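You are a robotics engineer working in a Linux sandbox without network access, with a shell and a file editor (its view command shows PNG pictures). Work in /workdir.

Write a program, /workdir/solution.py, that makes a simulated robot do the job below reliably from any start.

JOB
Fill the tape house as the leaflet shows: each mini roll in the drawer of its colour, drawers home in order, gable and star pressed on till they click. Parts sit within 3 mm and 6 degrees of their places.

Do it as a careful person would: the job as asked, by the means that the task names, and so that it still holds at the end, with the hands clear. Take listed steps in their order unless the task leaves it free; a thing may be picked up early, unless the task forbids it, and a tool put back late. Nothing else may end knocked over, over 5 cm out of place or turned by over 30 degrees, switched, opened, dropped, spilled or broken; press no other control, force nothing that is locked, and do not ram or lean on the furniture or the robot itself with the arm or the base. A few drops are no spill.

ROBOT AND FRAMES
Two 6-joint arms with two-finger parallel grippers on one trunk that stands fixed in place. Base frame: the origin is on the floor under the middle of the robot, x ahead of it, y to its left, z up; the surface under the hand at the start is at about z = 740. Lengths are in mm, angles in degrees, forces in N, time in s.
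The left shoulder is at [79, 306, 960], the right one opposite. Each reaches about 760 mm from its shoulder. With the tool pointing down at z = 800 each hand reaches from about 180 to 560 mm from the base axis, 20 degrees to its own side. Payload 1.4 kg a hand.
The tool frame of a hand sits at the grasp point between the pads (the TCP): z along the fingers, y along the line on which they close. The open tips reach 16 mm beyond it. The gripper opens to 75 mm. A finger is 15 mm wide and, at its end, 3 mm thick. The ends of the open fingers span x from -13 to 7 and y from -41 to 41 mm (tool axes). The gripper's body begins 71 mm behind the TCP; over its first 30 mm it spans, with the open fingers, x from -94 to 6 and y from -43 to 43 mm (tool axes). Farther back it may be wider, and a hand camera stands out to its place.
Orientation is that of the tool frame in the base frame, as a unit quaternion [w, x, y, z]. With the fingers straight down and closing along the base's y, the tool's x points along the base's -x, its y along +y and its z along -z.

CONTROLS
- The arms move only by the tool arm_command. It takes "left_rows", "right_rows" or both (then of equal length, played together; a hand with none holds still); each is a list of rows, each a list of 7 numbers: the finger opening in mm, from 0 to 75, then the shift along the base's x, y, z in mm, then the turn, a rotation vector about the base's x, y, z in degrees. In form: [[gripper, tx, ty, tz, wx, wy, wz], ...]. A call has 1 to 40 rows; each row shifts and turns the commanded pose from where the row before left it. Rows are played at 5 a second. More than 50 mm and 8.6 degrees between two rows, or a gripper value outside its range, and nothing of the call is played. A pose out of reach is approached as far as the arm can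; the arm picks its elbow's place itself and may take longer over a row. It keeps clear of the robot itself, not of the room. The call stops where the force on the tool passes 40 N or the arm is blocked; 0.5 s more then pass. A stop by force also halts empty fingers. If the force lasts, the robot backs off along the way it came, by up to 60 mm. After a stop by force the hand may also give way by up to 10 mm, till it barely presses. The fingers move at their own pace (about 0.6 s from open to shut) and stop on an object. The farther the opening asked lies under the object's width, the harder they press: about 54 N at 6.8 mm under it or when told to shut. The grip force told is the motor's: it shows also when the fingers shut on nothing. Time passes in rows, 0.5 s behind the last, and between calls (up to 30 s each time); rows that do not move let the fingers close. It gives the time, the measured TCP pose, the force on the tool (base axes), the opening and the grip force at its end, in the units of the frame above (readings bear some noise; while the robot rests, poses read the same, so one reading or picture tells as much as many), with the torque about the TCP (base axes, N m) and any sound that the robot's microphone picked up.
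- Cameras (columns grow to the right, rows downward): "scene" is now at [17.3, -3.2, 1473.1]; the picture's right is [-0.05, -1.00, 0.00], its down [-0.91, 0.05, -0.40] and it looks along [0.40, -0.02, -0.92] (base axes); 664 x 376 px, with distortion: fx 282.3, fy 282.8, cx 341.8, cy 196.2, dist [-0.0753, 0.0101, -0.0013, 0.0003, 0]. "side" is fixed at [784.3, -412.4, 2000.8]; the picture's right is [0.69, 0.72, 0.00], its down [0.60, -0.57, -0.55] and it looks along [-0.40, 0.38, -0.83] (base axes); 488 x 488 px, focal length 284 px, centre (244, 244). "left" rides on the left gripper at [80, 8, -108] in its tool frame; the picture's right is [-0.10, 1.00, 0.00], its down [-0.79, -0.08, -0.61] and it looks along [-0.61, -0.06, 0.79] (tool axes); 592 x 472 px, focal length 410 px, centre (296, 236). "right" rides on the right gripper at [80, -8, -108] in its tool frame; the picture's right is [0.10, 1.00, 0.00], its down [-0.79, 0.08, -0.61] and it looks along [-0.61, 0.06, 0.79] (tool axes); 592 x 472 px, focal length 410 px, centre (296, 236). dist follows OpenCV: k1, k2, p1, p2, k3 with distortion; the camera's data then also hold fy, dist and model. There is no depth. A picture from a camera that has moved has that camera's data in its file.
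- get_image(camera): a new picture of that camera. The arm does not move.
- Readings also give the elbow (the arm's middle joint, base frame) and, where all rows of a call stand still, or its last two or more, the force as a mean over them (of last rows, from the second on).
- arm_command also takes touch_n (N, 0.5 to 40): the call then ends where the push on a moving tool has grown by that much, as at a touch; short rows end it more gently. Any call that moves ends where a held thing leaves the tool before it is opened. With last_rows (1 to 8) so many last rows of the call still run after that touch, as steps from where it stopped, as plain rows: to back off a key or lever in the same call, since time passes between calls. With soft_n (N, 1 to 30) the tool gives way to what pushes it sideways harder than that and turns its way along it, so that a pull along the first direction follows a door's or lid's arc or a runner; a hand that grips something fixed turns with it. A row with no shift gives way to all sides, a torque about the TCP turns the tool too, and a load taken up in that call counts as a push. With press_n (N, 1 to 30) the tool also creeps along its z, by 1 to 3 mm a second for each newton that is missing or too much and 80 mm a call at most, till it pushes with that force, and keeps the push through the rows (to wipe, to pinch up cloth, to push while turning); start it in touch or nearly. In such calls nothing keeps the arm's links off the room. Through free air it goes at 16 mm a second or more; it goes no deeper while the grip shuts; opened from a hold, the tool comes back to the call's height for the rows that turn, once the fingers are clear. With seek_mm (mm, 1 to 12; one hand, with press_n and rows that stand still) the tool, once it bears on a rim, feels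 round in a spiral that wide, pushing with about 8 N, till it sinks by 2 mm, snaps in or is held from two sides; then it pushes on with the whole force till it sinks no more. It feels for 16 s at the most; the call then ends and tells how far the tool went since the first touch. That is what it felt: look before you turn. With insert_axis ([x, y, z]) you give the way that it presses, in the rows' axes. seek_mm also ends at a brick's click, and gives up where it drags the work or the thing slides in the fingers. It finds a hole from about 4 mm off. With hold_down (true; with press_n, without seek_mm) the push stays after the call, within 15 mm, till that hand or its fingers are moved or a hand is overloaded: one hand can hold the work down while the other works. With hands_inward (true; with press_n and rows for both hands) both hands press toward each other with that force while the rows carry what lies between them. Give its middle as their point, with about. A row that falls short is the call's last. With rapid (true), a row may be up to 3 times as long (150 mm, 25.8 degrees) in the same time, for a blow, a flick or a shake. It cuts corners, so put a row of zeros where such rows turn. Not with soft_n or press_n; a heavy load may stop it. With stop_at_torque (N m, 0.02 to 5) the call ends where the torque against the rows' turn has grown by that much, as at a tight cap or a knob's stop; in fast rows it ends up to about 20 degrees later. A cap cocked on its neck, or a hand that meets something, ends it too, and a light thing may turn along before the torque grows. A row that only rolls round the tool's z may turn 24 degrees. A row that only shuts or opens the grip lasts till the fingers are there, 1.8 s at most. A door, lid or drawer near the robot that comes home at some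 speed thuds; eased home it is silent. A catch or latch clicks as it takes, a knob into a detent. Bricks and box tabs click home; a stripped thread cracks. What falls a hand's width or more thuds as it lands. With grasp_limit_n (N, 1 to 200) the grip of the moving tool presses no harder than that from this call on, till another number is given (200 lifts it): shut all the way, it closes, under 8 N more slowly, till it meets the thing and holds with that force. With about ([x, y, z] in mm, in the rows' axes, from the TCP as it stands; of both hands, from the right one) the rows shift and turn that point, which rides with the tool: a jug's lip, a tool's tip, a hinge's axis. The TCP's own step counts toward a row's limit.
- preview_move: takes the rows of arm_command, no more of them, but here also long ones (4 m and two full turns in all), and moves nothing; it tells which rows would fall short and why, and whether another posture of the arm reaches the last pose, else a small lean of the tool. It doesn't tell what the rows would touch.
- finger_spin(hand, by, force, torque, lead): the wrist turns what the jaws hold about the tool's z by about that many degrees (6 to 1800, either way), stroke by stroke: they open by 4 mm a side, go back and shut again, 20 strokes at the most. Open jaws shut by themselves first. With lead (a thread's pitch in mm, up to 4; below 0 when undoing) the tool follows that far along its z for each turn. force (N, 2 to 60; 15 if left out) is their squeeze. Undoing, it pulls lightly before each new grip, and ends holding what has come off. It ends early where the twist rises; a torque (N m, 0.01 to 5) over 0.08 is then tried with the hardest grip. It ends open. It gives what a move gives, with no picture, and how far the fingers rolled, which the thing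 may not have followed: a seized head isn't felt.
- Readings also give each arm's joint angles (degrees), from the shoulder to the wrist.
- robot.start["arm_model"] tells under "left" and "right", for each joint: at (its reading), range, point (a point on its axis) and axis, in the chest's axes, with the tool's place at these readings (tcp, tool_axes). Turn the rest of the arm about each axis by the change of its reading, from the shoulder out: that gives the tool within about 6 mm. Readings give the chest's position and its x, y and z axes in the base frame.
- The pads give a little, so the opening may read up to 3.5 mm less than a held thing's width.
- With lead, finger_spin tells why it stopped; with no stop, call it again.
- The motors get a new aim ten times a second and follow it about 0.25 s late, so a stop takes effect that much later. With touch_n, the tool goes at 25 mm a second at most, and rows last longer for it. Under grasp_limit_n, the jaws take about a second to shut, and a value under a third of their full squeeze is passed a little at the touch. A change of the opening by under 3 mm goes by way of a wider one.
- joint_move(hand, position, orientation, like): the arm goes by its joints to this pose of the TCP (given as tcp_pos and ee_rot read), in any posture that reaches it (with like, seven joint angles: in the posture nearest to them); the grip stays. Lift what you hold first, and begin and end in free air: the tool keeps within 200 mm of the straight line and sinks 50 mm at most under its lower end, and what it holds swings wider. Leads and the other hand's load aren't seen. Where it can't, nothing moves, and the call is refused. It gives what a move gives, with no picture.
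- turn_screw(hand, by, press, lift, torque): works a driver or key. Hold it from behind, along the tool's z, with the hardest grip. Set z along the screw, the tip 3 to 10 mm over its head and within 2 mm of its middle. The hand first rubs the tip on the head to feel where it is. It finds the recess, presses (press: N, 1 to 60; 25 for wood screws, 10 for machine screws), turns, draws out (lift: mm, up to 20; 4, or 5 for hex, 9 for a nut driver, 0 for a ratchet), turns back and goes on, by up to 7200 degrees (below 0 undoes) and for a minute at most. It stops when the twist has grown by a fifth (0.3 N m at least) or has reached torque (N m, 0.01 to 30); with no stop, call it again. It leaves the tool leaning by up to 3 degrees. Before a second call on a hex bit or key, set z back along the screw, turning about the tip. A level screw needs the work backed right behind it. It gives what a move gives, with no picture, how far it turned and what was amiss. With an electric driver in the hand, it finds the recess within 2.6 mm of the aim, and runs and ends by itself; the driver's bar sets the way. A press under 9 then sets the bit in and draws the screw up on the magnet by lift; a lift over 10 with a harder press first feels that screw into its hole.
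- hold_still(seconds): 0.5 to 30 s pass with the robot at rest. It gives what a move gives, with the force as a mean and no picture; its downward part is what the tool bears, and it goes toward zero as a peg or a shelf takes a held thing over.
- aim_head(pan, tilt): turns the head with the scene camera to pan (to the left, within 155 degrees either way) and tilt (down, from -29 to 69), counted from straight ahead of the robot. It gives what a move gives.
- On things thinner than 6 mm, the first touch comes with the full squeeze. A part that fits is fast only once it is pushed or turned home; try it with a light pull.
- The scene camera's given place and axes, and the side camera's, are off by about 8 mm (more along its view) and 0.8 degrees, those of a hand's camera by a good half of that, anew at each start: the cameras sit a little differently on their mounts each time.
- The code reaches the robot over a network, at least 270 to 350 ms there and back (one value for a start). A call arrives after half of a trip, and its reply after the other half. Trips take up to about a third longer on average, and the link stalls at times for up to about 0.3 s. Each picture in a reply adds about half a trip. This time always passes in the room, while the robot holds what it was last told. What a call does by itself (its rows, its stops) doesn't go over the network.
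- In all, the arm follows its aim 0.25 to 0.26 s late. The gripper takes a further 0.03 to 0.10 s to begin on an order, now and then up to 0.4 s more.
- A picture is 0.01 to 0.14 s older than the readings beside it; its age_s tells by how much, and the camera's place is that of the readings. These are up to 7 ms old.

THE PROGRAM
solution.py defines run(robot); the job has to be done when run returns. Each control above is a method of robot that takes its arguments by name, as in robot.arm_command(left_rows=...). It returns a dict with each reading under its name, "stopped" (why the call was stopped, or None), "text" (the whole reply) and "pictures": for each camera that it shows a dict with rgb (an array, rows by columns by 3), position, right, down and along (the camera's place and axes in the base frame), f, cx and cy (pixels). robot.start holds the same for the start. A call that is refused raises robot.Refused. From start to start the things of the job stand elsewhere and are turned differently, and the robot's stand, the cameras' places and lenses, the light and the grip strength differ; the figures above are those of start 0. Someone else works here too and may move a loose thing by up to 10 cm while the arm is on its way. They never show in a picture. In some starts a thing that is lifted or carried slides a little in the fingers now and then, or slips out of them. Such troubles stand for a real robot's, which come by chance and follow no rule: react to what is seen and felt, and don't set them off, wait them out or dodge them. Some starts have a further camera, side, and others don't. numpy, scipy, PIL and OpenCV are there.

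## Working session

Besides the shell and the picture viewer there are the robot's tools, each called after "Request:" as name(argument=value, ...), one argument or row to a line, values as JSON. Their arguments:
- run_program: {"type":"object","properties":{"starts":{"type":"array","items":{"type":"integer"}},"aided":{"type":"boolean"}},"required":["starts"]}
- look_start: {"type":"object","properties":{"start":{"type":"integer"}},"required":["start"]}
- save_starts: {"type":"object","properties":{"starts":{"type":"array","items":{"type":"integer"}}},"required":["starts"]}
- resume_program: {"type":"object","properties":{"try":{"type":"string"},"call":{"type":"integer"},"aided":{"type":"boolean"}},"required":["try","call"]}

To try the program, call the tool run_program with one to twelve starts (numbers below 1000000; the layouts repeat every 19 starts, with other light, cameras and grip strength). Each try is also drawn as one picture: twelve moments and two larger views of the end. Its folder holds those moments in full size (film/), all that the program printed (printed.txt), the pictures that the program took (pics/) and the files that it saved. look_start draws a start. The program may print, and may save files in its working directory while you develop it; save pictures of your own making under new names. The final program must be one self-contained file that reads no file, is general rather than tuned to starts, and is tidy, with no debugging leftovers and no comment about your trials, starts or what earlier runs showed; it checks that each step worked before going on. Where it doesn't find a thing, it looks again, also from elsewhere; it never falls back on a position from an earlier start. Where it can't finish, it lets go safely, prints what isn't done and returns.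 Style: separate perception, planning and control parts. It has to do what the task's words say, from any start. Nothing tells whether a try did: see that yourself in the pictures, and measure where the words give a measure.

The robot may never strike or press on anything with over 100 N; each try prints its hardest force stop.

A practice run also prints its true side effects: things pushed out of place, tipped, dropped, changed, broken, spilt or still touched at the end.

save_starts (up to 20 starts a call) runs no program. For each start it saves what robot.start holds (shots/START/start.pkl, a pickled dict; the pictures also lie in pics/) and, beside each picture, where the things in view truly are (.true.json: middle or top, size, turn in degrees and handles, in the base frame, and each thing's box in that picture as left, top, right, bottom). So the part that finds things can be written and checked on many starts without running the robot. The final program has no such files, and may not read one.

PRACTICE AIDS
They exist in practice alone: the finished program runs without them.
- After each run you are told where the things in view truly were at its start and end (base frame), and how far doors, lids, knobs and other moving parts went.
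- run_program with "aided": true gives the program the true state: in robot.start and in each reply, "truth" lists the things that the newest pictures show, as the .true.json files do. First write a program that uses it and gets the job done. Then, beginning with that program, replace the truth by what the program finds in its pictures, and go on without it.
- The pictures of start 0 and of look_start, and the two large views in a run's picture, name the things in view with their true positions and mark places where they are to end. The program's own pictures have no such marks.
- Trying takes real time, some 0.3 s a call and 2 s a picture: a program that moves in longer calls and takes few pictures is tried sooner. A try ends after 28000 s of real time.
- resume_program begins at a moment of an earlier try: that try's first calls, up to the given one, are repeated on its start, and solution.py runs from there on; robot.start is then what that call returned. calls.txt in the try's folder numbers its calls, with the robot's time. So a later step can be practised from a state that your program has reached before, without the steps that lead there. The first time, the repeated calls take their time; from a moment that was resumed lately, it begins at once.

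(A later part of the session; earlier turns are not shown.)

```bash
cd /workdir; ls dev dev/src runs | head -150; wc -l dev/src/*
```

```text
dev:
a1.py
a10.py
a2.py
a3.py
a4.py
a5.py
a6.py
a7.py
a8.py
a9.py
b1.py
b2.py
ba1.pkl
ba2.pkl
ba3_-1.5.pkl
ba3_-1.pkl
ba3_-2.5.pkl
c1.py
c2.pkl
c2.py
c3.py
c4.py
c5.py
c6.pkl
c6.py
c7.py
cams.pkl
cmd.py
d1.py
d10.py
d2.pkl
d2.py
d3.py
d4.py
d5.py
d6.pkl
d6.py
d7.py
d8.py
d9.py
e
e1.py
e10.py
e11.py
e12.py
e13.py
e14.py
e15.py
e16.py
e17.py
e2.py
e20.py
e3.py
e4.py
e5.py
e6.py
e7.py
e8.py
e9.py
ed.py
f1.py
f2.py
f3.py
f4.py
f5.py
f6.pkl
f6.py
f7.py
f8.py
g1.py
g2.pkl
g2.py
g2a.pkl
g3.py
g4.py
g5.py
g6.py
g7.py
grid.py
h1.py
h2.py
h3.py
h4.py
h5.py
h6.pkl
h6.py
h7.py
h8.py
inn.py
j1.pkl
j1.py
j2.py
j3.py
j4.py
j5.py
k1.py
k2.py
k3.py
k4.py
k5.py
k6.py
k7.py
kin0.py
lay.py
lib.py
lib0.py
m1.py
m2.py
m3.py
m4.py
m5.py
m6.py
m7.py
mk.sh
mkx.sh
mock.py
mont.py
n1.py
n2.py
n3.py
n4.sh
n5.py
n6.py
n7.py
o1.py
o2.py
o3.py
o4.py
o5.pkl
o5.py
o6.py
old
p1.py
p2.py
q1.py
q2.py
q3.py
q4.py
q5.py
r1.py
r2.py
r3.py
r4.py
r5.py
r6.py
r7.py
r8.py
r9.py
rec.py
    14 dev/src/00_head.py
   226 dev/src/10_geometry.py
   117 dev/src/20_shapes.py
   185 dev/src/30_kinematics.py
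   324 dev/src/40_vision.py
   135 dev/src/45_estimate.py
   306 dev/src/50_world.py
   195 dev/src/60_routes.py
   362 dev/src/64_moves.py
   202 dev/src/66_steps.py
   206 dev/src/70_control.py
   373 dev/src/75_skills.py
    80 dev/src/80_survey.py
   250 dev/src/85_job.py
  2975 total
```

```bash
cd /workdir/dev; (python3 mock.py e20.py > /tmp/mock.txt 2>&1 &); cat src/00_head.py src/10_geometry.py src/20_shapes.py
```

```text
"""Fill the tape house: rolls into drawers, drawers home in order, then the gable and the star."""

import contextlib
import functools
import itertools
import math
from typing import NamedTuple

import cv2
import numpy as np
from scipy.spatial import ConvexHull
from scipy.spatial.transform import Rotation

cv2.setNumThreads(1)
# =============================================================================
# Geometry. Poses are 4 x 4 matrices (or stacks of them), in mm and degrees.
# =============================================================================

def pose(position=(0, 0, 0), rotation=None):
    matrix = np.eye(4)
    matrix[:3, 3] = position
    if rotation is not None:
        matrix[:3, :3] = rotation
    return matrix


def identities(shape):
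    matrix = np.zeros((*shape, 4, 4))
    matrix[...] = np.eye(4)
    return matrix


def shift(x=0.0, y=0.0, z=0.0):
    matrix = identities(np.broadcast(x, y, z).shape)
    matrix[..., 0, 3], matrix[..., 1, 3], matrix[..., 2, 3] = x, y, z
    return matrix


def turn(axis, angle):
    """A turn about the axis "x", "y" or "z"."""
    i, j = {"x": (1, 2), "y": (2, 0), "z": (0, 1)}[axis]
    angle = np.radians(angle)
    matrix = identities(angle.shape)
    matrix[..., i, i] = matrix[..., j, j] = np.cos(angle)
    matrix[..., j, i] = np.sin(angle)
    matrix[..., i, j] = -matrix[..., j, i]
    return matrix


def upright(x, y, z, yaw):
    return shift(x, y, z) @ turn("z", yaw)


def yaw_of(matrix):
    return np.degrees(np.arctan2(matrix[..., 1, 0] - matrix[..., 0, 1], matrix[..., 0, 0] + matrix[..., 1, 1]))


def lean_of(matrix):
    return np.degrees(np.arccos(matrix[..., 2, 2].clip(-1, 1)))


def levelled(matrix):
    return upright(*matrix[:3, 3], yaw_of(matrix))


def wrap(angle, period=360.0):
    return (angle + period / 2) % period - period / 2


def inverse(matrix):
    result = identities(matrix.shape[:-2])
    result[..., :3, :3] = matrix[..., :3, :3].swapaxes(-1, -2)
    result[..., :3, 3:] = -result[..., :3, :3] @ matrix[..., :3, 3:]
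    return result


def carry(matrix, points):
    """Points moved by a pose, or by each pose of a stack."""
    moved = np.asarray(points, float) @ matrix[..., :3, :3].swapaxes(-1, -2)
    return moved + (matrix[:3, 3] if matrix.ndim == 2 else matrix[..., None, :3, 3])


def from_step(step):
    """The pose of a shift (three numbers) and a rotation vector (three more)."""
    return pose(step[:3], cv2.Rodrigues(np.radians(np.asarray(step[3:], float)))[0])


def turn_vector(rotation):
    return Rotation.from_matrix(rotation).as_rotvec(degrees=True)


def to_step(matrix):
    return np.r_[matrix[:3, 3], turn_vector(matrix[:3, :3])]


def step_map(matrix):
    """Restates small steps made in the frame of a pose as steps in the frame around it."""
    rotation = matrix[:3, :3]
    result = np.zeros((6, 6))
    result[:3, :3] = result[3:, 3:] = rotation
    result[:3, 3:] = np.radians(np.cross(matrix[:3, 3], rotation.T).T)
    return result


def between(start, end, count):
    """Poses on the straight way from start to end, both included."""
    shares = np.linspace(0, 1, count + 1)[:, None]
    poses = identities([count + 1])
    swing = turn_vector(end[:3, :3] @ start[:3, :3].T)
    poses[:, :3, :3] = Rotation.from_rotvec(shares * swing, degrees=True).as_matrix() @ start[:3, :3]
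    poses[:, :3, 3] = start[:3, 3] + shares * (end[:3, 3] - start[:3, 3])
    return poses


def gap(a, b):
    """Level distance between the origins of poses."""
    return np.linalg.norm(a[..., :2, 3] - b[..., :2, 3], axis=-1)


def grid(*axes):
    """One flat array for each axis; together they run through all combinations."""
    return [values.ravel() for values in np.meshgrid(*axes, indexing="ij")]


def box(x, y, z):
    return np.array(grid(x, y, z), float).T


def prism(outline, axis, ends):
    """The corners of a convex outline drawn out along an axis (0, 1 or 2)."""
    return np.vstack([np.insert(np.array(outline, float), axis, end, axis=1) for end in ends])


def circle(radius, count, centre=(0, 0)):
    angles = np.arange(count) * 2 * np.pi / count
    return np.c_[np.cos(angles), np.sin(angles)] * radius + centre


def stroke(start, end, spacing):
    """Evenly spaced points on a straight line, with its direction."""
    start, span = np.array(start, float), np.subtract(end, start)
    length = np.linalg.norm(span)
    count = max(1, round(length / spacing))
    return start + np.outer((np.arange(count) + 0.5) / count, span), np.tile(span / length, (count, 1))


def outline_strokes(outline, axis, level, spacing):
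    corners = prism(outline, axis, [level])
    return [stroke(a, b, spacing) for a, b in zip(corners, np.roll(corners, 1, axis=0))]


def ring_stroke(radius, centre, axis, level, count):
    return (prism(circle(radius, count, centre), axis, [level]),
            prism(circle(1, count)[:, ::-1] * (-1, 1), axis, [0]))


def oblong(first, second):
    """The outline of a rectangle, given its extent along two axes."""
    return [(first[0], second[0]), (first[1], second[0]), (first[1], second[1]), (first[0], second[1])]


class Solids:
    """A union of convex solids, each given by its corners."""

    def __init__(self, corners):
        self.corners = corners
        self.hulls = [ConvexHull(c) for c in corners]
        self.faces = [h.equations[np.unique(h.equations.round(3) + 0.0, axis=0, return_index=True)[1]]
                      for h in self.hulls]
        most = max(len(f) for f in self.faces)
        self.planes = np.array([np.vstack([f] + [f[:1]] * (most - len(f))) for f in self.faces])
        every = np.vstack(corners)
        self.bounds = np.array([every.min(axis=0), every.max(axis=0)])
        self.centre = self.bounds.mean(axis=0)
        self.radius = np.linalg.norm(every - self.centre, axis=1).max()

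    def heights(self, points):
        flat = self.planes.reshape(-1, 4)
        return (flat[:, :3] @ points.T + flat[:, 3:]).reshape(*self.planes.shape[:2], len(points))

    def distance(self, points):
        """A lower bound of each point's distance; below zero inside."""
        return self.heights(points).max(axis=1).min(axis=0)

    def hides(self, points, eye, skin=0.15):
        """Whether the line of sight from each point to the eye passes through a solid."""
        start = self.heights(points) + skin
        slope = self.heights(eye[None]) + skin - start
        slope[np.abs(slope) < 1e-9] = 1e-9
        crossing = -start / slope
        enter = np.where(slope < 0, crossing, 0.0).max(axis=1).clip(0.0)
        leave = np.where(slope > 0, crossing, 1.0).min(axis=1).clip(None, 1.0)
        return (enter < leave).any(axis=0)

    def creases(self, spacing):
        """Points on the true edges of the union, with the edges' directions."""
        points, directions = [], []
        around = circle(0.25, 24) @ turn("z", 4.0)[:2, :2]
        for corners, faces in zip(self.corners, self.faces):
            on = np.abs(corners @ faces[:, :3].T + faces[:, 3]) < 0.01
            for i, j in itertools.combinations(range(len(corners)), 2):
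                shared = faces[on[i] & on[j], :3]
                if len(shared) != 2 or shared[0] @ shared[1] > 0.9:
                    continue
                spots, along = stroke(corners[i], corners[j], spacing)
                ring = around @ np.array([shared[0], np.cross(along[0], shared[0])])
                filled = self.distance((spots[:, None] + ring).reshape(-1, 3)) < 0
                filled = filled.reshape(len(spots), -1).mean(axis=1)
                keep = (np.abs(filled - 0.5) > 0.06) & (filled < 0.94)
                points.append(spots[keep])
                directions.append(along[keep])
        points, directions = np.vstack(points), np.vstack(directions)
        single = np.unique(points.round(1), axis=0, return_index=True)[1]
        return points[single], directions[single]

    def surface(self, spacing):
        """All corners, and points spread over the faces about that far apart."""
        points = []
        for corners, hull in zip(self.corners, self.hulls):
            for a, b, c in corners[hull.simplices]:
                steps = int(2 * np.linalg.norm([a - b, b - c, c - a], axis=1).max() / spacing) + 2
                u, v = grid(np.linspace(0, 1, steps), np.linspace(0, 1, steps))
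                inside = u + v < 1.001
                points.append(a + np.outer(u[inside], b - a) + np.outer(v[inside], c - a))
        points = np.vstack(points)
        points = points[self.distance(points) > -0.1]
        single = np.unique((points / spacing).round(), axis=0, return_index=True)[1]
        return np.vstack([points[single], *self.corners])


class Shape:
    """A rigid thing: solids that hide, lines that show, its bulk, and spots that bear its colour."""

    def __init__(self, solids, spacing=None, rounded=(), lines=(), bulk=None, paint=None):
        self.solids = Solids([*solids, *rounded])
        lines = [*lines, *([Solids(solids).creases(spacing)] if spacing else [])]
        self.points, self.directions = (np.vstack(part) for part in zip(*lines))
        self.bulk = Solids(bulk) if bulk else self.solids
        self.skin = self.bulk.surface(max(7.0, self.bulk.radius / 9))
        self.paint = paint
# =============================================================================
# The kit and the hand. A part's x runs from its front to its back; z = 0 is its foot.
# =============================================================================

TABLE = 740.0
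TABLE_AREA = np.array([(180.0, -800.0), (900.0, 800.0)])
RIM_WIDTH = 12.0
MAX_OPENING = 75.0

# The leaflet's order: the upper row from left to right, then the lower row.
COLOURS = ("red", "white", "green", "yellow", "blue", "orange", "purple", "pink")
# Their full tints, as log(red / green) and log(green / blue).
TINTS = np.array([(0.95, 0.10), (0.06, 0.08), (-0.44, 0.58), (0.24, 1.03),
                  (-0.27, -0.49), (0.6, 0.74), (0.34, -0.54), (0.55, -0.12)])
CUBBY_PITCH = 53.65
CUBBIES = {colour: shift(24.3, CUBBY_PITCH * (1.5 - k % 4), 53.65 if k < 4 else 22.1)
           for k, colour in enumerate(COLOURS)}
ROLL_SEAT = shift(z=4.5)
GABLE_SEAT = shift(28.0, 0.0, 93.3)
STAR_SEAT = shift(z=70.0)
GABLE_IN_HOLDER = shift(z=16.0)
STAR_IN_BLOCK = shift(z=18.0)
CORE = 10.85  # The radius of a roll's hole.
PEG = 10.0  # The length of the gable's pegs and of the star's tab.


def roll_shape():
    rings = ((17.5, 15.0, 32), (17.5, 0.7, 32), (13.2, 15.0, 16), (CORE, 15.0, 24))
    return Shape([], rounded=[prism(circle(17.5, 16), 2, (0, 15))],
                 lines=[ring_stroke(radius, (0, 0), 2, level, count) for radius, level, count in rings],
                 paint=prism(circle(17.5, 16), 2, (2.5, 7.5, 12.5)))


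def drawer_shape():
    outer, inner, height = (-24, 24), (-21, 21), (0, 26)
    walls = [box((-24, -21), outer, height), box((21, 24), outer, height), box(inner, (-24, -21), height),
             box(inner, (21, 24), height), box(inner, inner, (0, 4.5))]
    knob = [prism(circle(5.4, 12, (0, 13)), 0, (-35.8, -29.3)), prism(circle(3.5, 6, (0, 13)), 0, (-29.3, -24))]
    across = (-15, -8, 8, 15)
    return Shape(walls, 4.3, knob, [ring_stroke(5.5, (0, 13), 0, x, 12) for x in (-35.8, -29.3)],
                 bulk=[box(outer, outer, height), box((-36, -24), (-5.5, 5.5), (7.5, 18.5))],
                 paint=np.vstack([box(across, (-24, -21, 21, 24), (17, 22)), box((-24, -21, 21, 24), across, (17, 22)),
                                  box(across, across, [4.5])]))


def house_shape():
    sides = [-109.3, *(CUBBY_PITCH * k + edge for k in (-1.5, -0.5, 0.5, 1.5) for edge in (-24.8, 24.8)), 109.3]
    base, top = box((-1, 84.3), (-114.5, 114.5), (0, 22.1)), box((0, 56), (-114.7, 114.7), (81.3, 93.3))
    walls = [box((0, 48.4), sides[k:k + 2], (22.1, 81.3)) for k in range(0, 10, 2)]
    back, shelf = box((48.4, 52.4), (-109.3, 109.3), (22.1, 81.3)), box((0, 48.4), sides[1::7], (49.6, 53.65))
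    holes = [ring_stroke(4.1, (28, y), 2, 93.3, 12) for y in (-60, 60)]
    band = outline_strokes(oblong((-108.9, 108.9), (2.8, 18.4)), 0, -1.0, 6.3)
    return Shape([base, top, back, shelf, *walls], 6.3, lines=holes + band,
                 bulk=[base, top, box((0, 52.4), (-109.3, 109.3), (22, 82))])


def gable_shape():
    board = prism([(-112.5, 0), (112.5, 0), (112.5, 6), (11, 70), (-11, 70), (-112.5, 6)], 0, (-8, 8))
    marks = outline_strokes(oblong((-2.65, 2.65), (-5.25, 5.25)), 2, 70.0, 2.1)
    for face in (-8.0, 8.0):
        marks += [*outline_strokes([(-99, 3.7), (99, 3.7), (0, 66.7)], 0, face, 6.3),
                  ring_stroke(16.0, (0, 29.6), 0, face, 20)]
    pegs = [prism(circle(3.5, 6, (0, y)), 2, (-PEG, 0)) for y in (-60, 60)]
    return Shape([board], 6.3, lines=marks, bulk=[board, *pegs])


def star_shape():
    angles = np.radians(36 * np.arange(10))
    outline = np.c_[np.sin(angles), np.cos(angles)] * np.tile([[24.0], [11.4]], (5, 1)) + (0, 33)
    rays = [prism([outline[k - 1], outline[k], outline[k + 1], (0, 33)], 0, (-6, 6)) for k in range(0, 10, 2)]
    stem, tab = box((-6, 6), (-6.5, 6.5), (0, 33)), box((-2.3, 2.3), (-4.9, 4.9), (-PEG, 0))
    return Shape([*rays, stem], 2.7, bulk=[*rays, stem, tab])


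def leaflet_shape():
    sheet = [(0, -210, 0), (0, 210, 0), (148.5, 210, 257), (148.5, -210, 257)]
    return Shape([np.array([*sheet, (150, -210, 0), (150, 210, 0)], float)],
                 lines=[stroke(sheet[k - 1], sheet[k], 7.0) for k in (0, 1, 2)])


def finger_shape(side):
    """One finger, with its pad in the plane y = 0. Its bulk runs straight from its tip to the gripper's far corner."""
    profile = ((16, -4.5, 1.5), (3, -17, 3.85), (-11, -27, 6.35), (-50, -55, 22.5), (-62, -64, 23))
    sections = [box((back, 7), (0, side * thickness), [z]) for z, back, thickness in profile]
    solid = [box((1.03 * z - 21, 7), (0, side * thickness), [z]) for z, _, thickness in profile[1:]]
    pad = box((-8, 7), (0, side * 3.2), [16])
    outer = [(7, side * thickness, z) for z, _, thickness in profile]
    lines = [stroke(outer[0], outer[2], 1.5), stroke(outer[2], outer[3], 2.0),
             stroke((7, 0.4 * side, 16), (7, 1.1 * side, 16), 0.15)]
    return Shape([np.vstack(sections[:3]), np.vstack(sections[2:])], lines=lines,
                 bulk=[np.vstack([pad, *solid[:2]]), np.vstack(solid[1:])])


def joined(*parts):
    """Shapes, each with its shift, as one shape."""
    return Shape([carry(place, corners) for shape, place in parts for corners in shape.solids.corners],
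                 lines=[(carry(place, shape.points), shape.directions) for shape, place in parts])


ROLL, DRAWER, HOUSE, GABLE, STAR = roll_shape(), drawer_shape(), house_shape(), gable_shape(), star_shape()
HOLDER = Shape([box((-30, 30), (-125, 125), (0, 16))], 6.3)
BLOCK = Shape([box((-25, 25), (-30, 30), (0, 18))], 3.1)
FULL_HOLDER = joined((HOLDER, np.eye(4)), (GABLE, GABLE_IN_HOLDER))
FULL_BLOCK = joined((BLOCK, np.eye(4)), (STAR, STAR_IN_BLOCK))
STANDS = {FULL_HOLDER: (HOLDER, GABLE, GABLE_IN_HOLDER), FULL_BLOCK: (BLOCK, STAR, STAR_IN_BLOCK)}
LEAFLET = leaflet_shape()
SMALL = (ROLL, DRAWER)
NOUNS = {ROLL: "roll", DRAWER: "drawer", HOUSE: "house", GABLE: "gable", STAR: "star", HOLDER: "gable's rest",
         BLOCK: "star's block", LEAFLET: "leaflet"}
FINGERS = {side: finger_shape(side) for side in (1, -1)}
PALM = Shape([box((-70, 8), (-58, 58), (-100, -58))], 20.0)
WRIST = Shape([prism(circle(44, 8, (-44, 0)), 2, (-207, -80)), box((-15, 100), (-22, 22), (-137, -92))], 50.0)


def hand_parts(tool, opening):
    """The shapes of a gripper, each with its pose."""
    return [(PALM, tool), *((FINGERS[side], tool @ shift(y=side * opening / 2)) for side in FINGERS)]
```

```bash
cd /workdir/dev; cat src/64_moves.py
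```

```text
# =============================================================================
# Planning: how to take a thing, and where to carry or slide it
# =============================================================================

class Grasp(NamedTuple):
    """The tool's pose in a thing's frame. With no width, the shut fingers push or hook the thing.

    The fingers come down to where they would hold the thing if it were displaced. Closing askew, they swivel it;
    the hand may pull back meanwhile, to keep it off what stands behind. A grasp may need some bend in the elbow,
    and a free sight of the thing from some height.
    """

    seat: np.ndarray
    width: float
    lift: float
    cost: float = 0.0
    displacement: np.ndarray = np.eye(4)
    spare: float = 20.0
    pull: float = 0.0
    bend: float = 0.0
    sight: float = 1000.0

    @property
    def landing(self):
        return shift(self.pull) @ self.displacement @ self.seat

    @property
    def swivel(self):
        return self.displacement if self.width else np.eye(4)

    @property
    def opening(self):
        return min(MAX_OPENING, self.width + self.spare) if self.width else 0.0


class Move(NamedTuple):
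    cost: float
    arm: ArmModel
    grasp: Grasp
    goal: np.ndarray
    blockers: tuple = ()


def pinch(spot, depth, yaw, tilt):
    """The tool with its pads on a spot, and its tips past that spot by a depth."""
    return shift(*spot) @ pointing(yaw, tilt) @ shift(z=depth - 16.0)


def fingertip(spot, yaw, tilt, roll=0.0):
    """The tool with the front corner of its shut fingers on a spot."""
    return shift(*spot) @ pointing(yaw, tilt, roll) @ shift(-7.0, 0.0, -16.0)


def tilt_cost(tilt):
    return tilt ** 2 / 60


def small_grasp(seat, width, lift, cost=0.0):
    return Grasp(seat, width, lift, cost, bend=30.0, sight=lift)


def drawer_grasps():
    for tilt in (0, 15, 30, 40, 47):
        for yaw in (0, 180):
            for back in (0.0, 13.0)[:1 + (tilt > 30)]:
                seat = turn("z", yaw) @ pinch((-back, 0, 15 + tilt / 20), 9.0, 0, tilt)
                yield small_grasp(seat, 48.0, 32.0, tilt_cost(tilt) + back)
            yield small_grasp(pinch((-5.9, 0, 14 + tilt / 20), 8.0, yaw + 90, tilt), 59.8, 32.0, tilt_cost(tilt) + 12)


def full_holder_grasps():
    for y, tilt, yaw, twist in zip(*grid((0, -18, 18, -40, 40), (20, 35, 47, 54), (90, 270), (0, 18, 27, 36, 47))):
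        spot, pull = GABLE_IN_HOLDER @ shift(0, y, 52 - 0.6 * abs(y)), 34.0 * (twist > 0)
        yield Grasp(spot @ pinch((0, 0, 0), 8.0, yaw, tilt), 16.0, 40.0, tilt_cost(tilt) + abs(y) / 4 + 1.5 * twist,
                    shift(-pull) @ spot @ turn("z", twist * np.sign(yaw - 180)) @ inverse(spot), 20.0 + 2 * pull, pull)


GRASPS = {
    FULL_HOLDER: list(full_holder_grasps()),
    ROLL: [small_grasp(pinch((0, 0, 12.5 + tilt / 40), 4.0 + tilt / 30, yaw, tilt), 35.0, 22.0, tilt_cost(tilt))
           for tilt in (0, 15, 30, 40, 48, 52) for yaw in range(0, 360, 20)],
    DRAWER: list(drawer_grasps()),
    HOUSE: [Grasp(pinch((28, y, 87), 12.0, yaw, tilt), 56.0, 32.0, tilt_cost(tilt) + abs(y) / 4)
            for tilt in (0, 15, 30, 45) for yaw in (90, 270) for y in (0, -54, 54, -98, 98)],
    GABLE: [Grasp(pinch((0, 0, 52), 16.0, yaw, tilt), 16.0, 48.0, tilt_cost(tilt))
            for tilt in (0, 10, 20, 30, 40, 48) for yaw in (90, 270)],
    BLOCK: [Grasp(pinch((0, 0, 11 + tilt / 12), 6.0, yaw, tilt), 50.0 if yaw % 180 else 60.0, 24.0, tilt_cost(tilt))
            for tilt in (15, 30, 40, 47) for yaw in (0, 90, 180, 270)],
    HOLDER: [Grasp(pinch((0, y, 11 + tilt / 15), 6.0, yaw, tilt), 60.0, 24.0, tilt_cost(tilt) + abs(y) / 8)
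             for tilt in (0, 25, 45) for yaw in (90, 270) for y in (0, -100, 100)],
    STAR: [*(Grasp(pinch((0, 0, 36), 12.0, yaw, tilt), 12.0, 45.0, tilt_cost(tilt))
             for tilt in (0, 15, 30, 40, 48) for yaw in (90, 270)),
           *(Grasp(pinch((0, 0, 40.4), 10.0, yaw, tilt), 45.6, 40.0, tilt_cost(tilt))
             for tilt in (0, 15, 30, 40, 48) for yaw in (0, 180))]}
STOWING_GRASP = small_grasp(pinch((-21, 0, 16), 8.0, 0, 33), 48.0, 32.0)
PUSHING_SEAT, PUSHING_OPENING = fingertip((-32.1, 0, 0.3), 0, 51), 26.0
CHECKING_SEATS = {side: shift(-78.0, 20.0 * side, 48.0) @ pointing(-20.0 * side, 20.0) for side in (1, -1)}
# Stages of a drawer's way into its cubby: depth, slant (1 is the full one), and room from the wall and the floor.
BEFORE_CUBBY, POISED, NOSED_IN = (-18.0, 1.0, 4.5, 4.5), (-5.0, 1.0, 4.5, 4.0), (5.0, 1.0, 4.5, 4.0)
ENTRY_YAW, ENTRY_PITCH = 8.5, 14.0
# A roll is put a little behind its drawer's middle, as it creeps forward on the way into the cubby.
ROLL_AIM = shift(1.5)
OVER_RIM = ROLL_AIM @ shift(z=28.0)


def glides(cubby):
    """The later stages, in two moves. In the lower row, the fingers' backs meet the house's top sooner."""
    depth = 30.0 if cubby[2, 3] > 40 else 25.0
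    return ((9.0, 0.85, -2.0, -1.0), (16.0, 0.35, -1.0, -0.5)), ((22.0, 0.1, 0.0, 0.0), (depth, 0.0, 0.75, 0.5))


def entering(cubby, side, depth, slant, wall, floor):
    """A drawer's pose in the house's frame, with its nose up and turned away from the wall on one side."""
    mouth = cubby @ shift(-24.3, side * (24.75 - wall), floor)
    return mouth @ turn("z", -ENTRY_YAW * side * slant) @ turn("y", -ENTRY_PITCH * slant) @ shift(depth - 24, -24 * side)


def strain(arm, tools):
    """A cost that grows as the joints near their limits."""
    joints = arm.solve(tools)
    stretch = 2.0 * (48.0 - joints[..., 2]) + 4.0 * (30.0 - joints[..., 2]).clip(0)
    return np.where(slack(joints) > 2.0, np.maximum(2.0 * (20.0 - slack(joints)), stretch).clip(0), np.inf)


def landing_costs(space, tools, grasps):
    """What it costs to come down from above to each tool pose; infinite where the hand has no room."""
    lifts, openings, bends, sights = np.array([(one.lift, one.opening, one.bend, one.sight) for one in grasps]).T
    costs = strain(space.arm, tools) + 40.0 * space.blind(tools)
    costs[(space.arm.solve(tools)[:, 2] < bends) | space.blind(tools, sights)] = np.inf
    for mishap in space.arm.mishaps:
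        costs += 70.0 * (gap(tools, mishap) < 15) * (np.abs(tools - mishap)[:, :3, :3].max(axis=(1, 2)) < 0.12)
    for share in (0.0, 0.5, 1.0):
        able = np.isfinite(costs)
        room = space.room(shift(z=share * lifts[able]) @ tools[able], openings[able])
        costs[able] += np.where(room > 2.0, 3.0 * (7.0 - room).clip(0), np.inf)
    return costs


def takeable(world, arm, place, grasps, ignore=()):
    """The grasps that an arm can take on a thing at some place, with their costs, the cheapest first."""
    if arm.load or not grasps:
        return []
    costs = landing_costs(Space(world, arm, ignore), place @ np.array([grasp.landing for grasp in grasps]), grasps)
    return sorted(((cost + grasp.cost, grasp) for cost, grasp in zip(costs, grasps) if np.isfinite(cost)),
                  key=lambda option: option[0])


def graspable(world, thing):
    return any(takeable(world, arm, thing.pose, GRASPS[thing.shape]) for arm in world.arms)


def plan_carry(world, thing, goals, costs, grasps=None):
    """The cheapest way to lift a thing to one of the goals, or None."""
    moves = []
    for arm in world.arms:
        space = Space(world, arm, ignore=world.family(thing))
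        for cost, grasp in takeable(world, arm, thing.pose, grasps or GRASPS[thing.shape])[:12]:
            best = np.argsort(costs + strain(arm, goals @ grasp.seat))[:14]
            tools = goals[best] @ grasp.seat
            totals = cost + costs[best] + landing_costs(space, tools, [grasp] * len(best))
            totals += np.abs(arm.solve(tools) - arm.solve(thing.pose @ grasp.seat))[:, 5] / 20
            moves.append(Move(totals.min(), arm, grasp, goals[best[totals.argmin()]]))
    return min((move for move in moves if np.isfinite(move.cost)), key=lambda move: move.cost, default=None)


def free_places(world, thing, shunned):
    """Poses in easy reach where a small thing would stand well clear of the others, with their costs."""
    spots = shift(*grid(np.arange(275.0, 600.0, 25.0), np.arange(-650.0, 651.0, 25.0), [TABLE]))
    reach = np.min([gap(spots, pose(arm.chain.shoulder)) for arm in world.arms], axis=0)
    spots = spots[(reach < 520) & (reach > 230) & (world.inside_rims(spots[:, :3, 3]) > 110)]
    others = placed(other for other in world.things if other.root is other and other is not thing)
    rim = carry(spots, prism([*circle(thing.shape.bulk.radius, 12), (0, 0)], 2, [8.0]))
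    room = np.minimum(room_among(others, rim), room_among(shunned, rim) + 10)
    costs = gap(spots, thing.pose) / 6 + 2.0 * (28.0 - room).clip(0)
    best = [k for k in np.argsort(costs) if room[k] > 10][:24]
    yaws = np.arange(-180.0, 180.0, 30.0)
    return (spots[best, None] @ turn("z", yaws)).reshape(-1, 4, 4), np.add.outer(costs[best], np.abs(yaws) / 12).ravel()


def partway(start, goals, shares):
    """Poses on the table that lie some share of the way from a start to goals."""
    x, y, z = (start[:3, 3] + np.multiply.outer(shares, goals[..., :3, 3] - start[:3, 3])).T
    return upright(x, y, z, yaw_of(start) + shares * wrap(yaw_of(goals) - yaw_of(start)))


def sweep(shape, start, goal):
    """The poses through which a shape slides."""
    length = gap(start, goal) + shape.bulk.radius * np.radians(abs(wrap(yaw_of(goal) - yaw_of(start))))
    return partway(start, goal, np.linspace(0, 1, int(length / 20) + 3))


def course(thing, move):
    """The poses through which a thing slides in a move, and those of the tool."""
    grasp, corners = move.grasp, (thing.pose, thing.pose @ move.grasp.swivel, move.goal)
    poses = np.vstack([sweep(thing.shape, *ends) for ends in zip(corners, corners[1:])])
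    return poses, sweep(thing.shape, thing.pose @ grasp.displacement, move.goal) @ grasp.seat


def plan_slide(world, thing, choices, score, least_gain, ignore=()):
    """The slide over the table that lowers a score most, or None. Choices are grasps, each with its goals.

    Small parts that can be lifted away do not bar a slide; they are listed as its blockers.
    """
    family = world.family(thing)
    loose = [other for other in world.things if other.root is other and other.shape in SMALL and other is not thing
             and gap(other.pose, thing.pose) < 400 and graspable(world, other)]
    ignored = [member for other in (*loose, *ignore) for member in world.family(other)]
    fixed = placed(other for other in world.things if other not in ignored + family)
    place, skin, now = thing.pose, skin_of(family, thing.pose), score(thing.pose[None])[0]
    needed = min(6.0, room_among(fixed, carry(place[None], skin))[0] - 1.0)

    @functools.cache
    def clear_between(*ends):
        points = carry(sweep(thing.shape, *(np.frombuffer(end).reshape(4, 4) for end in ends)), skin)
        return room_among(fixed, points).min() > needed and world.inside_rims(points).min() > 0

    def fits(start, goal):
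        return clear_between(start.tobytes(), goal.tobytes())

    scores_of = {key: score(goals) for key, goals in {id(goals): goals for _, goals in choices}.items()}
    goals_of = {id(grasp): goals for grasp, goals in choices if scores_of[id(goals)].min() < now - least_gain}
    grasps = [grasp for grasp, _ in choices if id(grasp) in goals_of and fits(place, place @ grasp.swivel)]
    options = []
    for arm in world.arms:
        for cost, grasp in takeable(world, arm, place, grasps, ignored + family * (thing.shape in SMALL))[:40]:
            goals = goals_of[id(grasp)]
            scores = scores_of[id(goals)]
            strains = [strain(arm, partway(place @ grasp.displacement, goals, share) @ grasp.seat)
                       for share in (0.25, 0.5, 1.0)]
            totals = np.where(scores < now - least_gain, scores + (cost + np.max(strains, axis=0)) / 3, np.inf)
            options += [Move(total, arm, grasp, goal) for total, goal in zip(totals, goals) if np.isfinite(total)]
    moves = []
    options.sort(key=lambda move: move.cost)
    for move in itertools.islice((move for move in options if fits(place @ move.grasp.swivel, move.goal)), 150):
        poses, tools = course(thing, move)
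        tools = np.vstack([tools, shift(z=move.grasp.lift) @ tools[-1:]])
        space = Space(world, move.arm, ignored + family)
        if space.room(tools, move.grasp.opening).min() > 2.0 and np.ptp(np.diff(move.arm.solve(tools), axis=0)) < 90:
            hand = space.balls(tools, move.arm.solve(tools), np.full(len(tools), move.grasp.opening))
            blockers = tuple(other for other in loose if room_among(placed([other]), *hand).min() < 4
                             or room_among([(thing.shape, p) for p in poses], skin_of([other], np.eye(4))[None]) < 7)
            moves.append(move._replace(cost=move.cost + 25.0 * len(blockers), blockers=blockers))
        if len(moves) > 10:
            break
    return min(moves, key=lambda move: move.cost, default=None)


def outward(world, thing):
    """A thing's place, headed away from the nearer shoulder."""
    shoulder = min((arm.chain.shoulder for arm in world.arms), key=lambda spot: gap(pose(spot), thing.pose))
    return upright(*thing.pose[:3, 3], np.degrees(np.arctan2(*(thing.pose[:2, 3] - shoulder[:2])[::-1])))


def steps_around(*lengths):
    angles, ways = grid(np.arange(0.0, 360.0, 15.0), lengths)
    return shift(ways * np.cos(np.radians(angles)), ways * np.sin(np.radians(angles)))


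def core_hooks(roll, heading):
    """Ways to put the shut fingers into a far roll's core, each with the goals that it may be drawn to."""
    goals = steps_around(25.0, 45.0, 70.0) @ roll.pose
    for yaw, tilt, spin in zip(*grid((-20, 0, 20), (35, 45, 50, 53, 56, 60), (0, -40, 40, -75, 75, -100, 100))):
        for rank, depth in enumerate((7.0, 5.5, 4.0)):
            tool, size = dipped(pointing(yaw, tilt, spin), 15.0, depth)
            spare = CORE - size
            if spare > 0.5:
                cost = tilt_cost(tilt) + abs(spin) / 8 + 5.0 * max(0.0, 3 - spare) + 10.0 * rank
                seat = inverse(roll.pose) @ heading @ shift(-max(0.0, spare - 3)) @ tool
                yield Grasp(seat, 0.0, 20.0, cost, sight=0.0), goals


def wall_pinches(drawer, heading):
    """Ways to pinch a far drawer's wall at a near corner, each with the goals that it may be drawn to."""
    for face, side, twist in zip(*grid((0, 90, 180, 270), (1, -1), (0, 12, 24, 36))):
        crossing = turn("z", face) @ upright(-21.0, side * 15.5, 26.0, -side * twist)
        if abs(wrap(yaw_of(drawer.pose @ crossing) - yaw_of(heading))) > 35:
            continue
        goals = steps_around(25.0, 45.0, 70.0, 100.0, 140.0) @ drawer.pose @ turn("z", -side * twist)
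        for past, tilt in zip(*grid((7.0, 9.0, 12.0, 16.0), (40, 46, 51, 54, 57, 60))):
            depth = min(11.0, past / math.tan(math.radians(tilt)) - 0.02 * past ** 2 + 1.0)
            opening = (8.5 + past * math.sin(math.radians(twist))) / math.cos(math.radians(twist)) + 4.0
            landing = crossing @ fingertip((past, side * (opening / 2 + 1.6), -depth), 0, tilt)
            seat = turn("z", face) @ fingertip((past - 21.0, side * 22.5, 26.0 - depth), 0, tilt)
            cost = tilt_cost(tilt) + twist / 2 + 400.0 / past
            yield Grasp(seat, 3.0, 20.0, cost, landing @ inverse(seat), opening - 3.0, sight=0.0), goals


def dipped(tool, rim, depth):
    """A turned tool with its shut fingers sunk below the middle of a rim, and the radius that they take up there."""
    points = carry(tool, HOOK_POINTS)
    sunk = points[points[:, 2] < points[:, 2].min() + depth]
    middle = (sunk.min(axis=0) + sunk.max(axis=0)) / 2
    return pose((0, 0, rim - depth / 2) - middle) @ tool, np.linalg.norm((sunk - middle)[:, :2], axis=1).max()


HOOK_POINTS = np.vstack([finger.bulk.surface(1.5) for finger in FINGERS.values()])
HOOK_POINTS = HOOK_POINTS[HOOK_POINTS[:, 2] > -12]


def remoteness(world, places):
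    """How hard a small part is to get at: its distance from the nearer shoulder, and more behind a large thing."""
    ways = np.array([arm.chain.shoulder for arm in world.arms])[:, None] * (1, 1, 0) - places[:, :3, 3] * (1, 1, 0)
    way = ways[np.linalg.norm(ways, axis=2).argmin(axis=0), np.arange(len(places))]
    reach = np.linalg.norm(way, axis=1)
    line = places[:, None, :3, 3] + (way / reach[:, None])[:, None] * np.arange(30, 150, 15)[:, None]
    large = placed(thing for thing in world.things if thing.shape not in SMALL)
    hidden = (36.0 - room_among(large, line + (0, 0, 8))).clip(0, 60)
    return np.maximum(reach, 560 + reach / 20) + 2.0 * hidden


def awkwardness(places, holds):
    """How hard a thing is to take at these places, by the best of some holds (arms, each with a grasp)."""
    return np.min([grasp.cost / 3 + 3.0 * (15.0 - slack(arm.solve(places @ grasp.seat))).clip(0)
                   for arm, grasp in holds], axis=0)


def pushes(thing):
    """Ways to push a long thing, each with its goals: straight on by its middle, or swung by one end."""
    front, back = thing.shape.bulk.bounds[:, 0]
    for face, end in zip(*grid((0, 180), (0, 1, -1))):
        middle = shift((front + back) / 2) @ turn("z", face)
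        swung = shift(y=-end * 70.0) @ turn("z", -end * np.arange(10.0, 66.0, 5.0)) @ shift(y=end * 70.0)
        goals = thing.pose @ middle @ (swung if end else shift(np.arange(10.0, 170.0, 10.0))) @ inverse(middle)
        for yaw, tilt in zip(*grid((-35, 0, 35), (30, 38, 46, 52, 57))):
            tip = (front - back) / 2 - 15.0 * math.cos(math.radians(tilt)) + 3.0, end * 100, 4.0
            cost = 40.0 * abs(end) + tilt_cost(tilt) + abs(yaw) / 2
            yield Grasp(middle @ fingertip(tip, yaw, tilt), 0.0, 30.0, cost, middle @ shift(-11) @ inverse(middle)), goals


def shoves(world, thing, home):
    """All ways to slide a large thing, with goals around its place and around a home."""
    x, y, yaw = grid((0, -40, -80, -140, 40, 80, 140), (0, -50, 50, -110, 110), np.arange(-90, 91, 15))
    goals = shift(x, y) @ thing.pose @ turn("z", yaw)
    x, y, yaw = grid((0, -30, -70, -110, -150, 30, 70, 120), (0, -35, 35, -90, 90), np.arange(-180, 180, 15))
    middle = shift(thing.shape.bulk.centre[0])
    goals = np.vstack([goals, shift(x, y) @ home @ middle @ turn("z", yaw) @ inverse(middle)])
    goals = goals[np.abs(wrap(yaw_of(goals) - yaw_of(thing.pose))) < 130]
    grasps = GRASPS.get(world.sought_as(thing)) or GRASPS[thing.shape]
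    return [(grasp, goals) for grasp in grasps] + ([] if thing.shape is BLOCK else list(pushes(thing)))


def zone(points, height):
    """The patch of the table that lies under those of some points that are lower than a height, as an obstacle."""
    spots = points[points[..., 2] < TABLE + height][:, :2]
    spots = (spots[:, None] + circle(10.0, 6)).reshape(-1, 2).round(-1)
    return Shape([prism(spots[ConvexHull(spots).vertices], 2, (-200, 200))], 1000.0), shift(z=TABLE)


def swept(world, thing, move, height):
    """The zone through which a thing and the hand pass in a slide."""
    poses, tools = course(thing, move)
    hand, radii = Space(world, move.arm).balls(tools, move.arm.solve(tools), np.full(len(tools), move.grasp.opening))
    hand[..., 2] -= radii
    return zone(np.vstack([*hand, *carry(poses, thing.shape.skin)]), height)


def intrusion(zones, shape, places):
    """How deep a shape at each of these places lies in some zones."""
    points = carry(places, shape.skin[::5])
    depths = [(8.0 - area.bulk.distance(carry(inverse(place), points.reshape(-1, 3)))).clip(0) for area, place in zones]
    depths = np.sum(depths, axis=0).reshape(len(places), -1)
    return depths.max(axis=1) + 2.0 * depths.mean(axis=1)
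```

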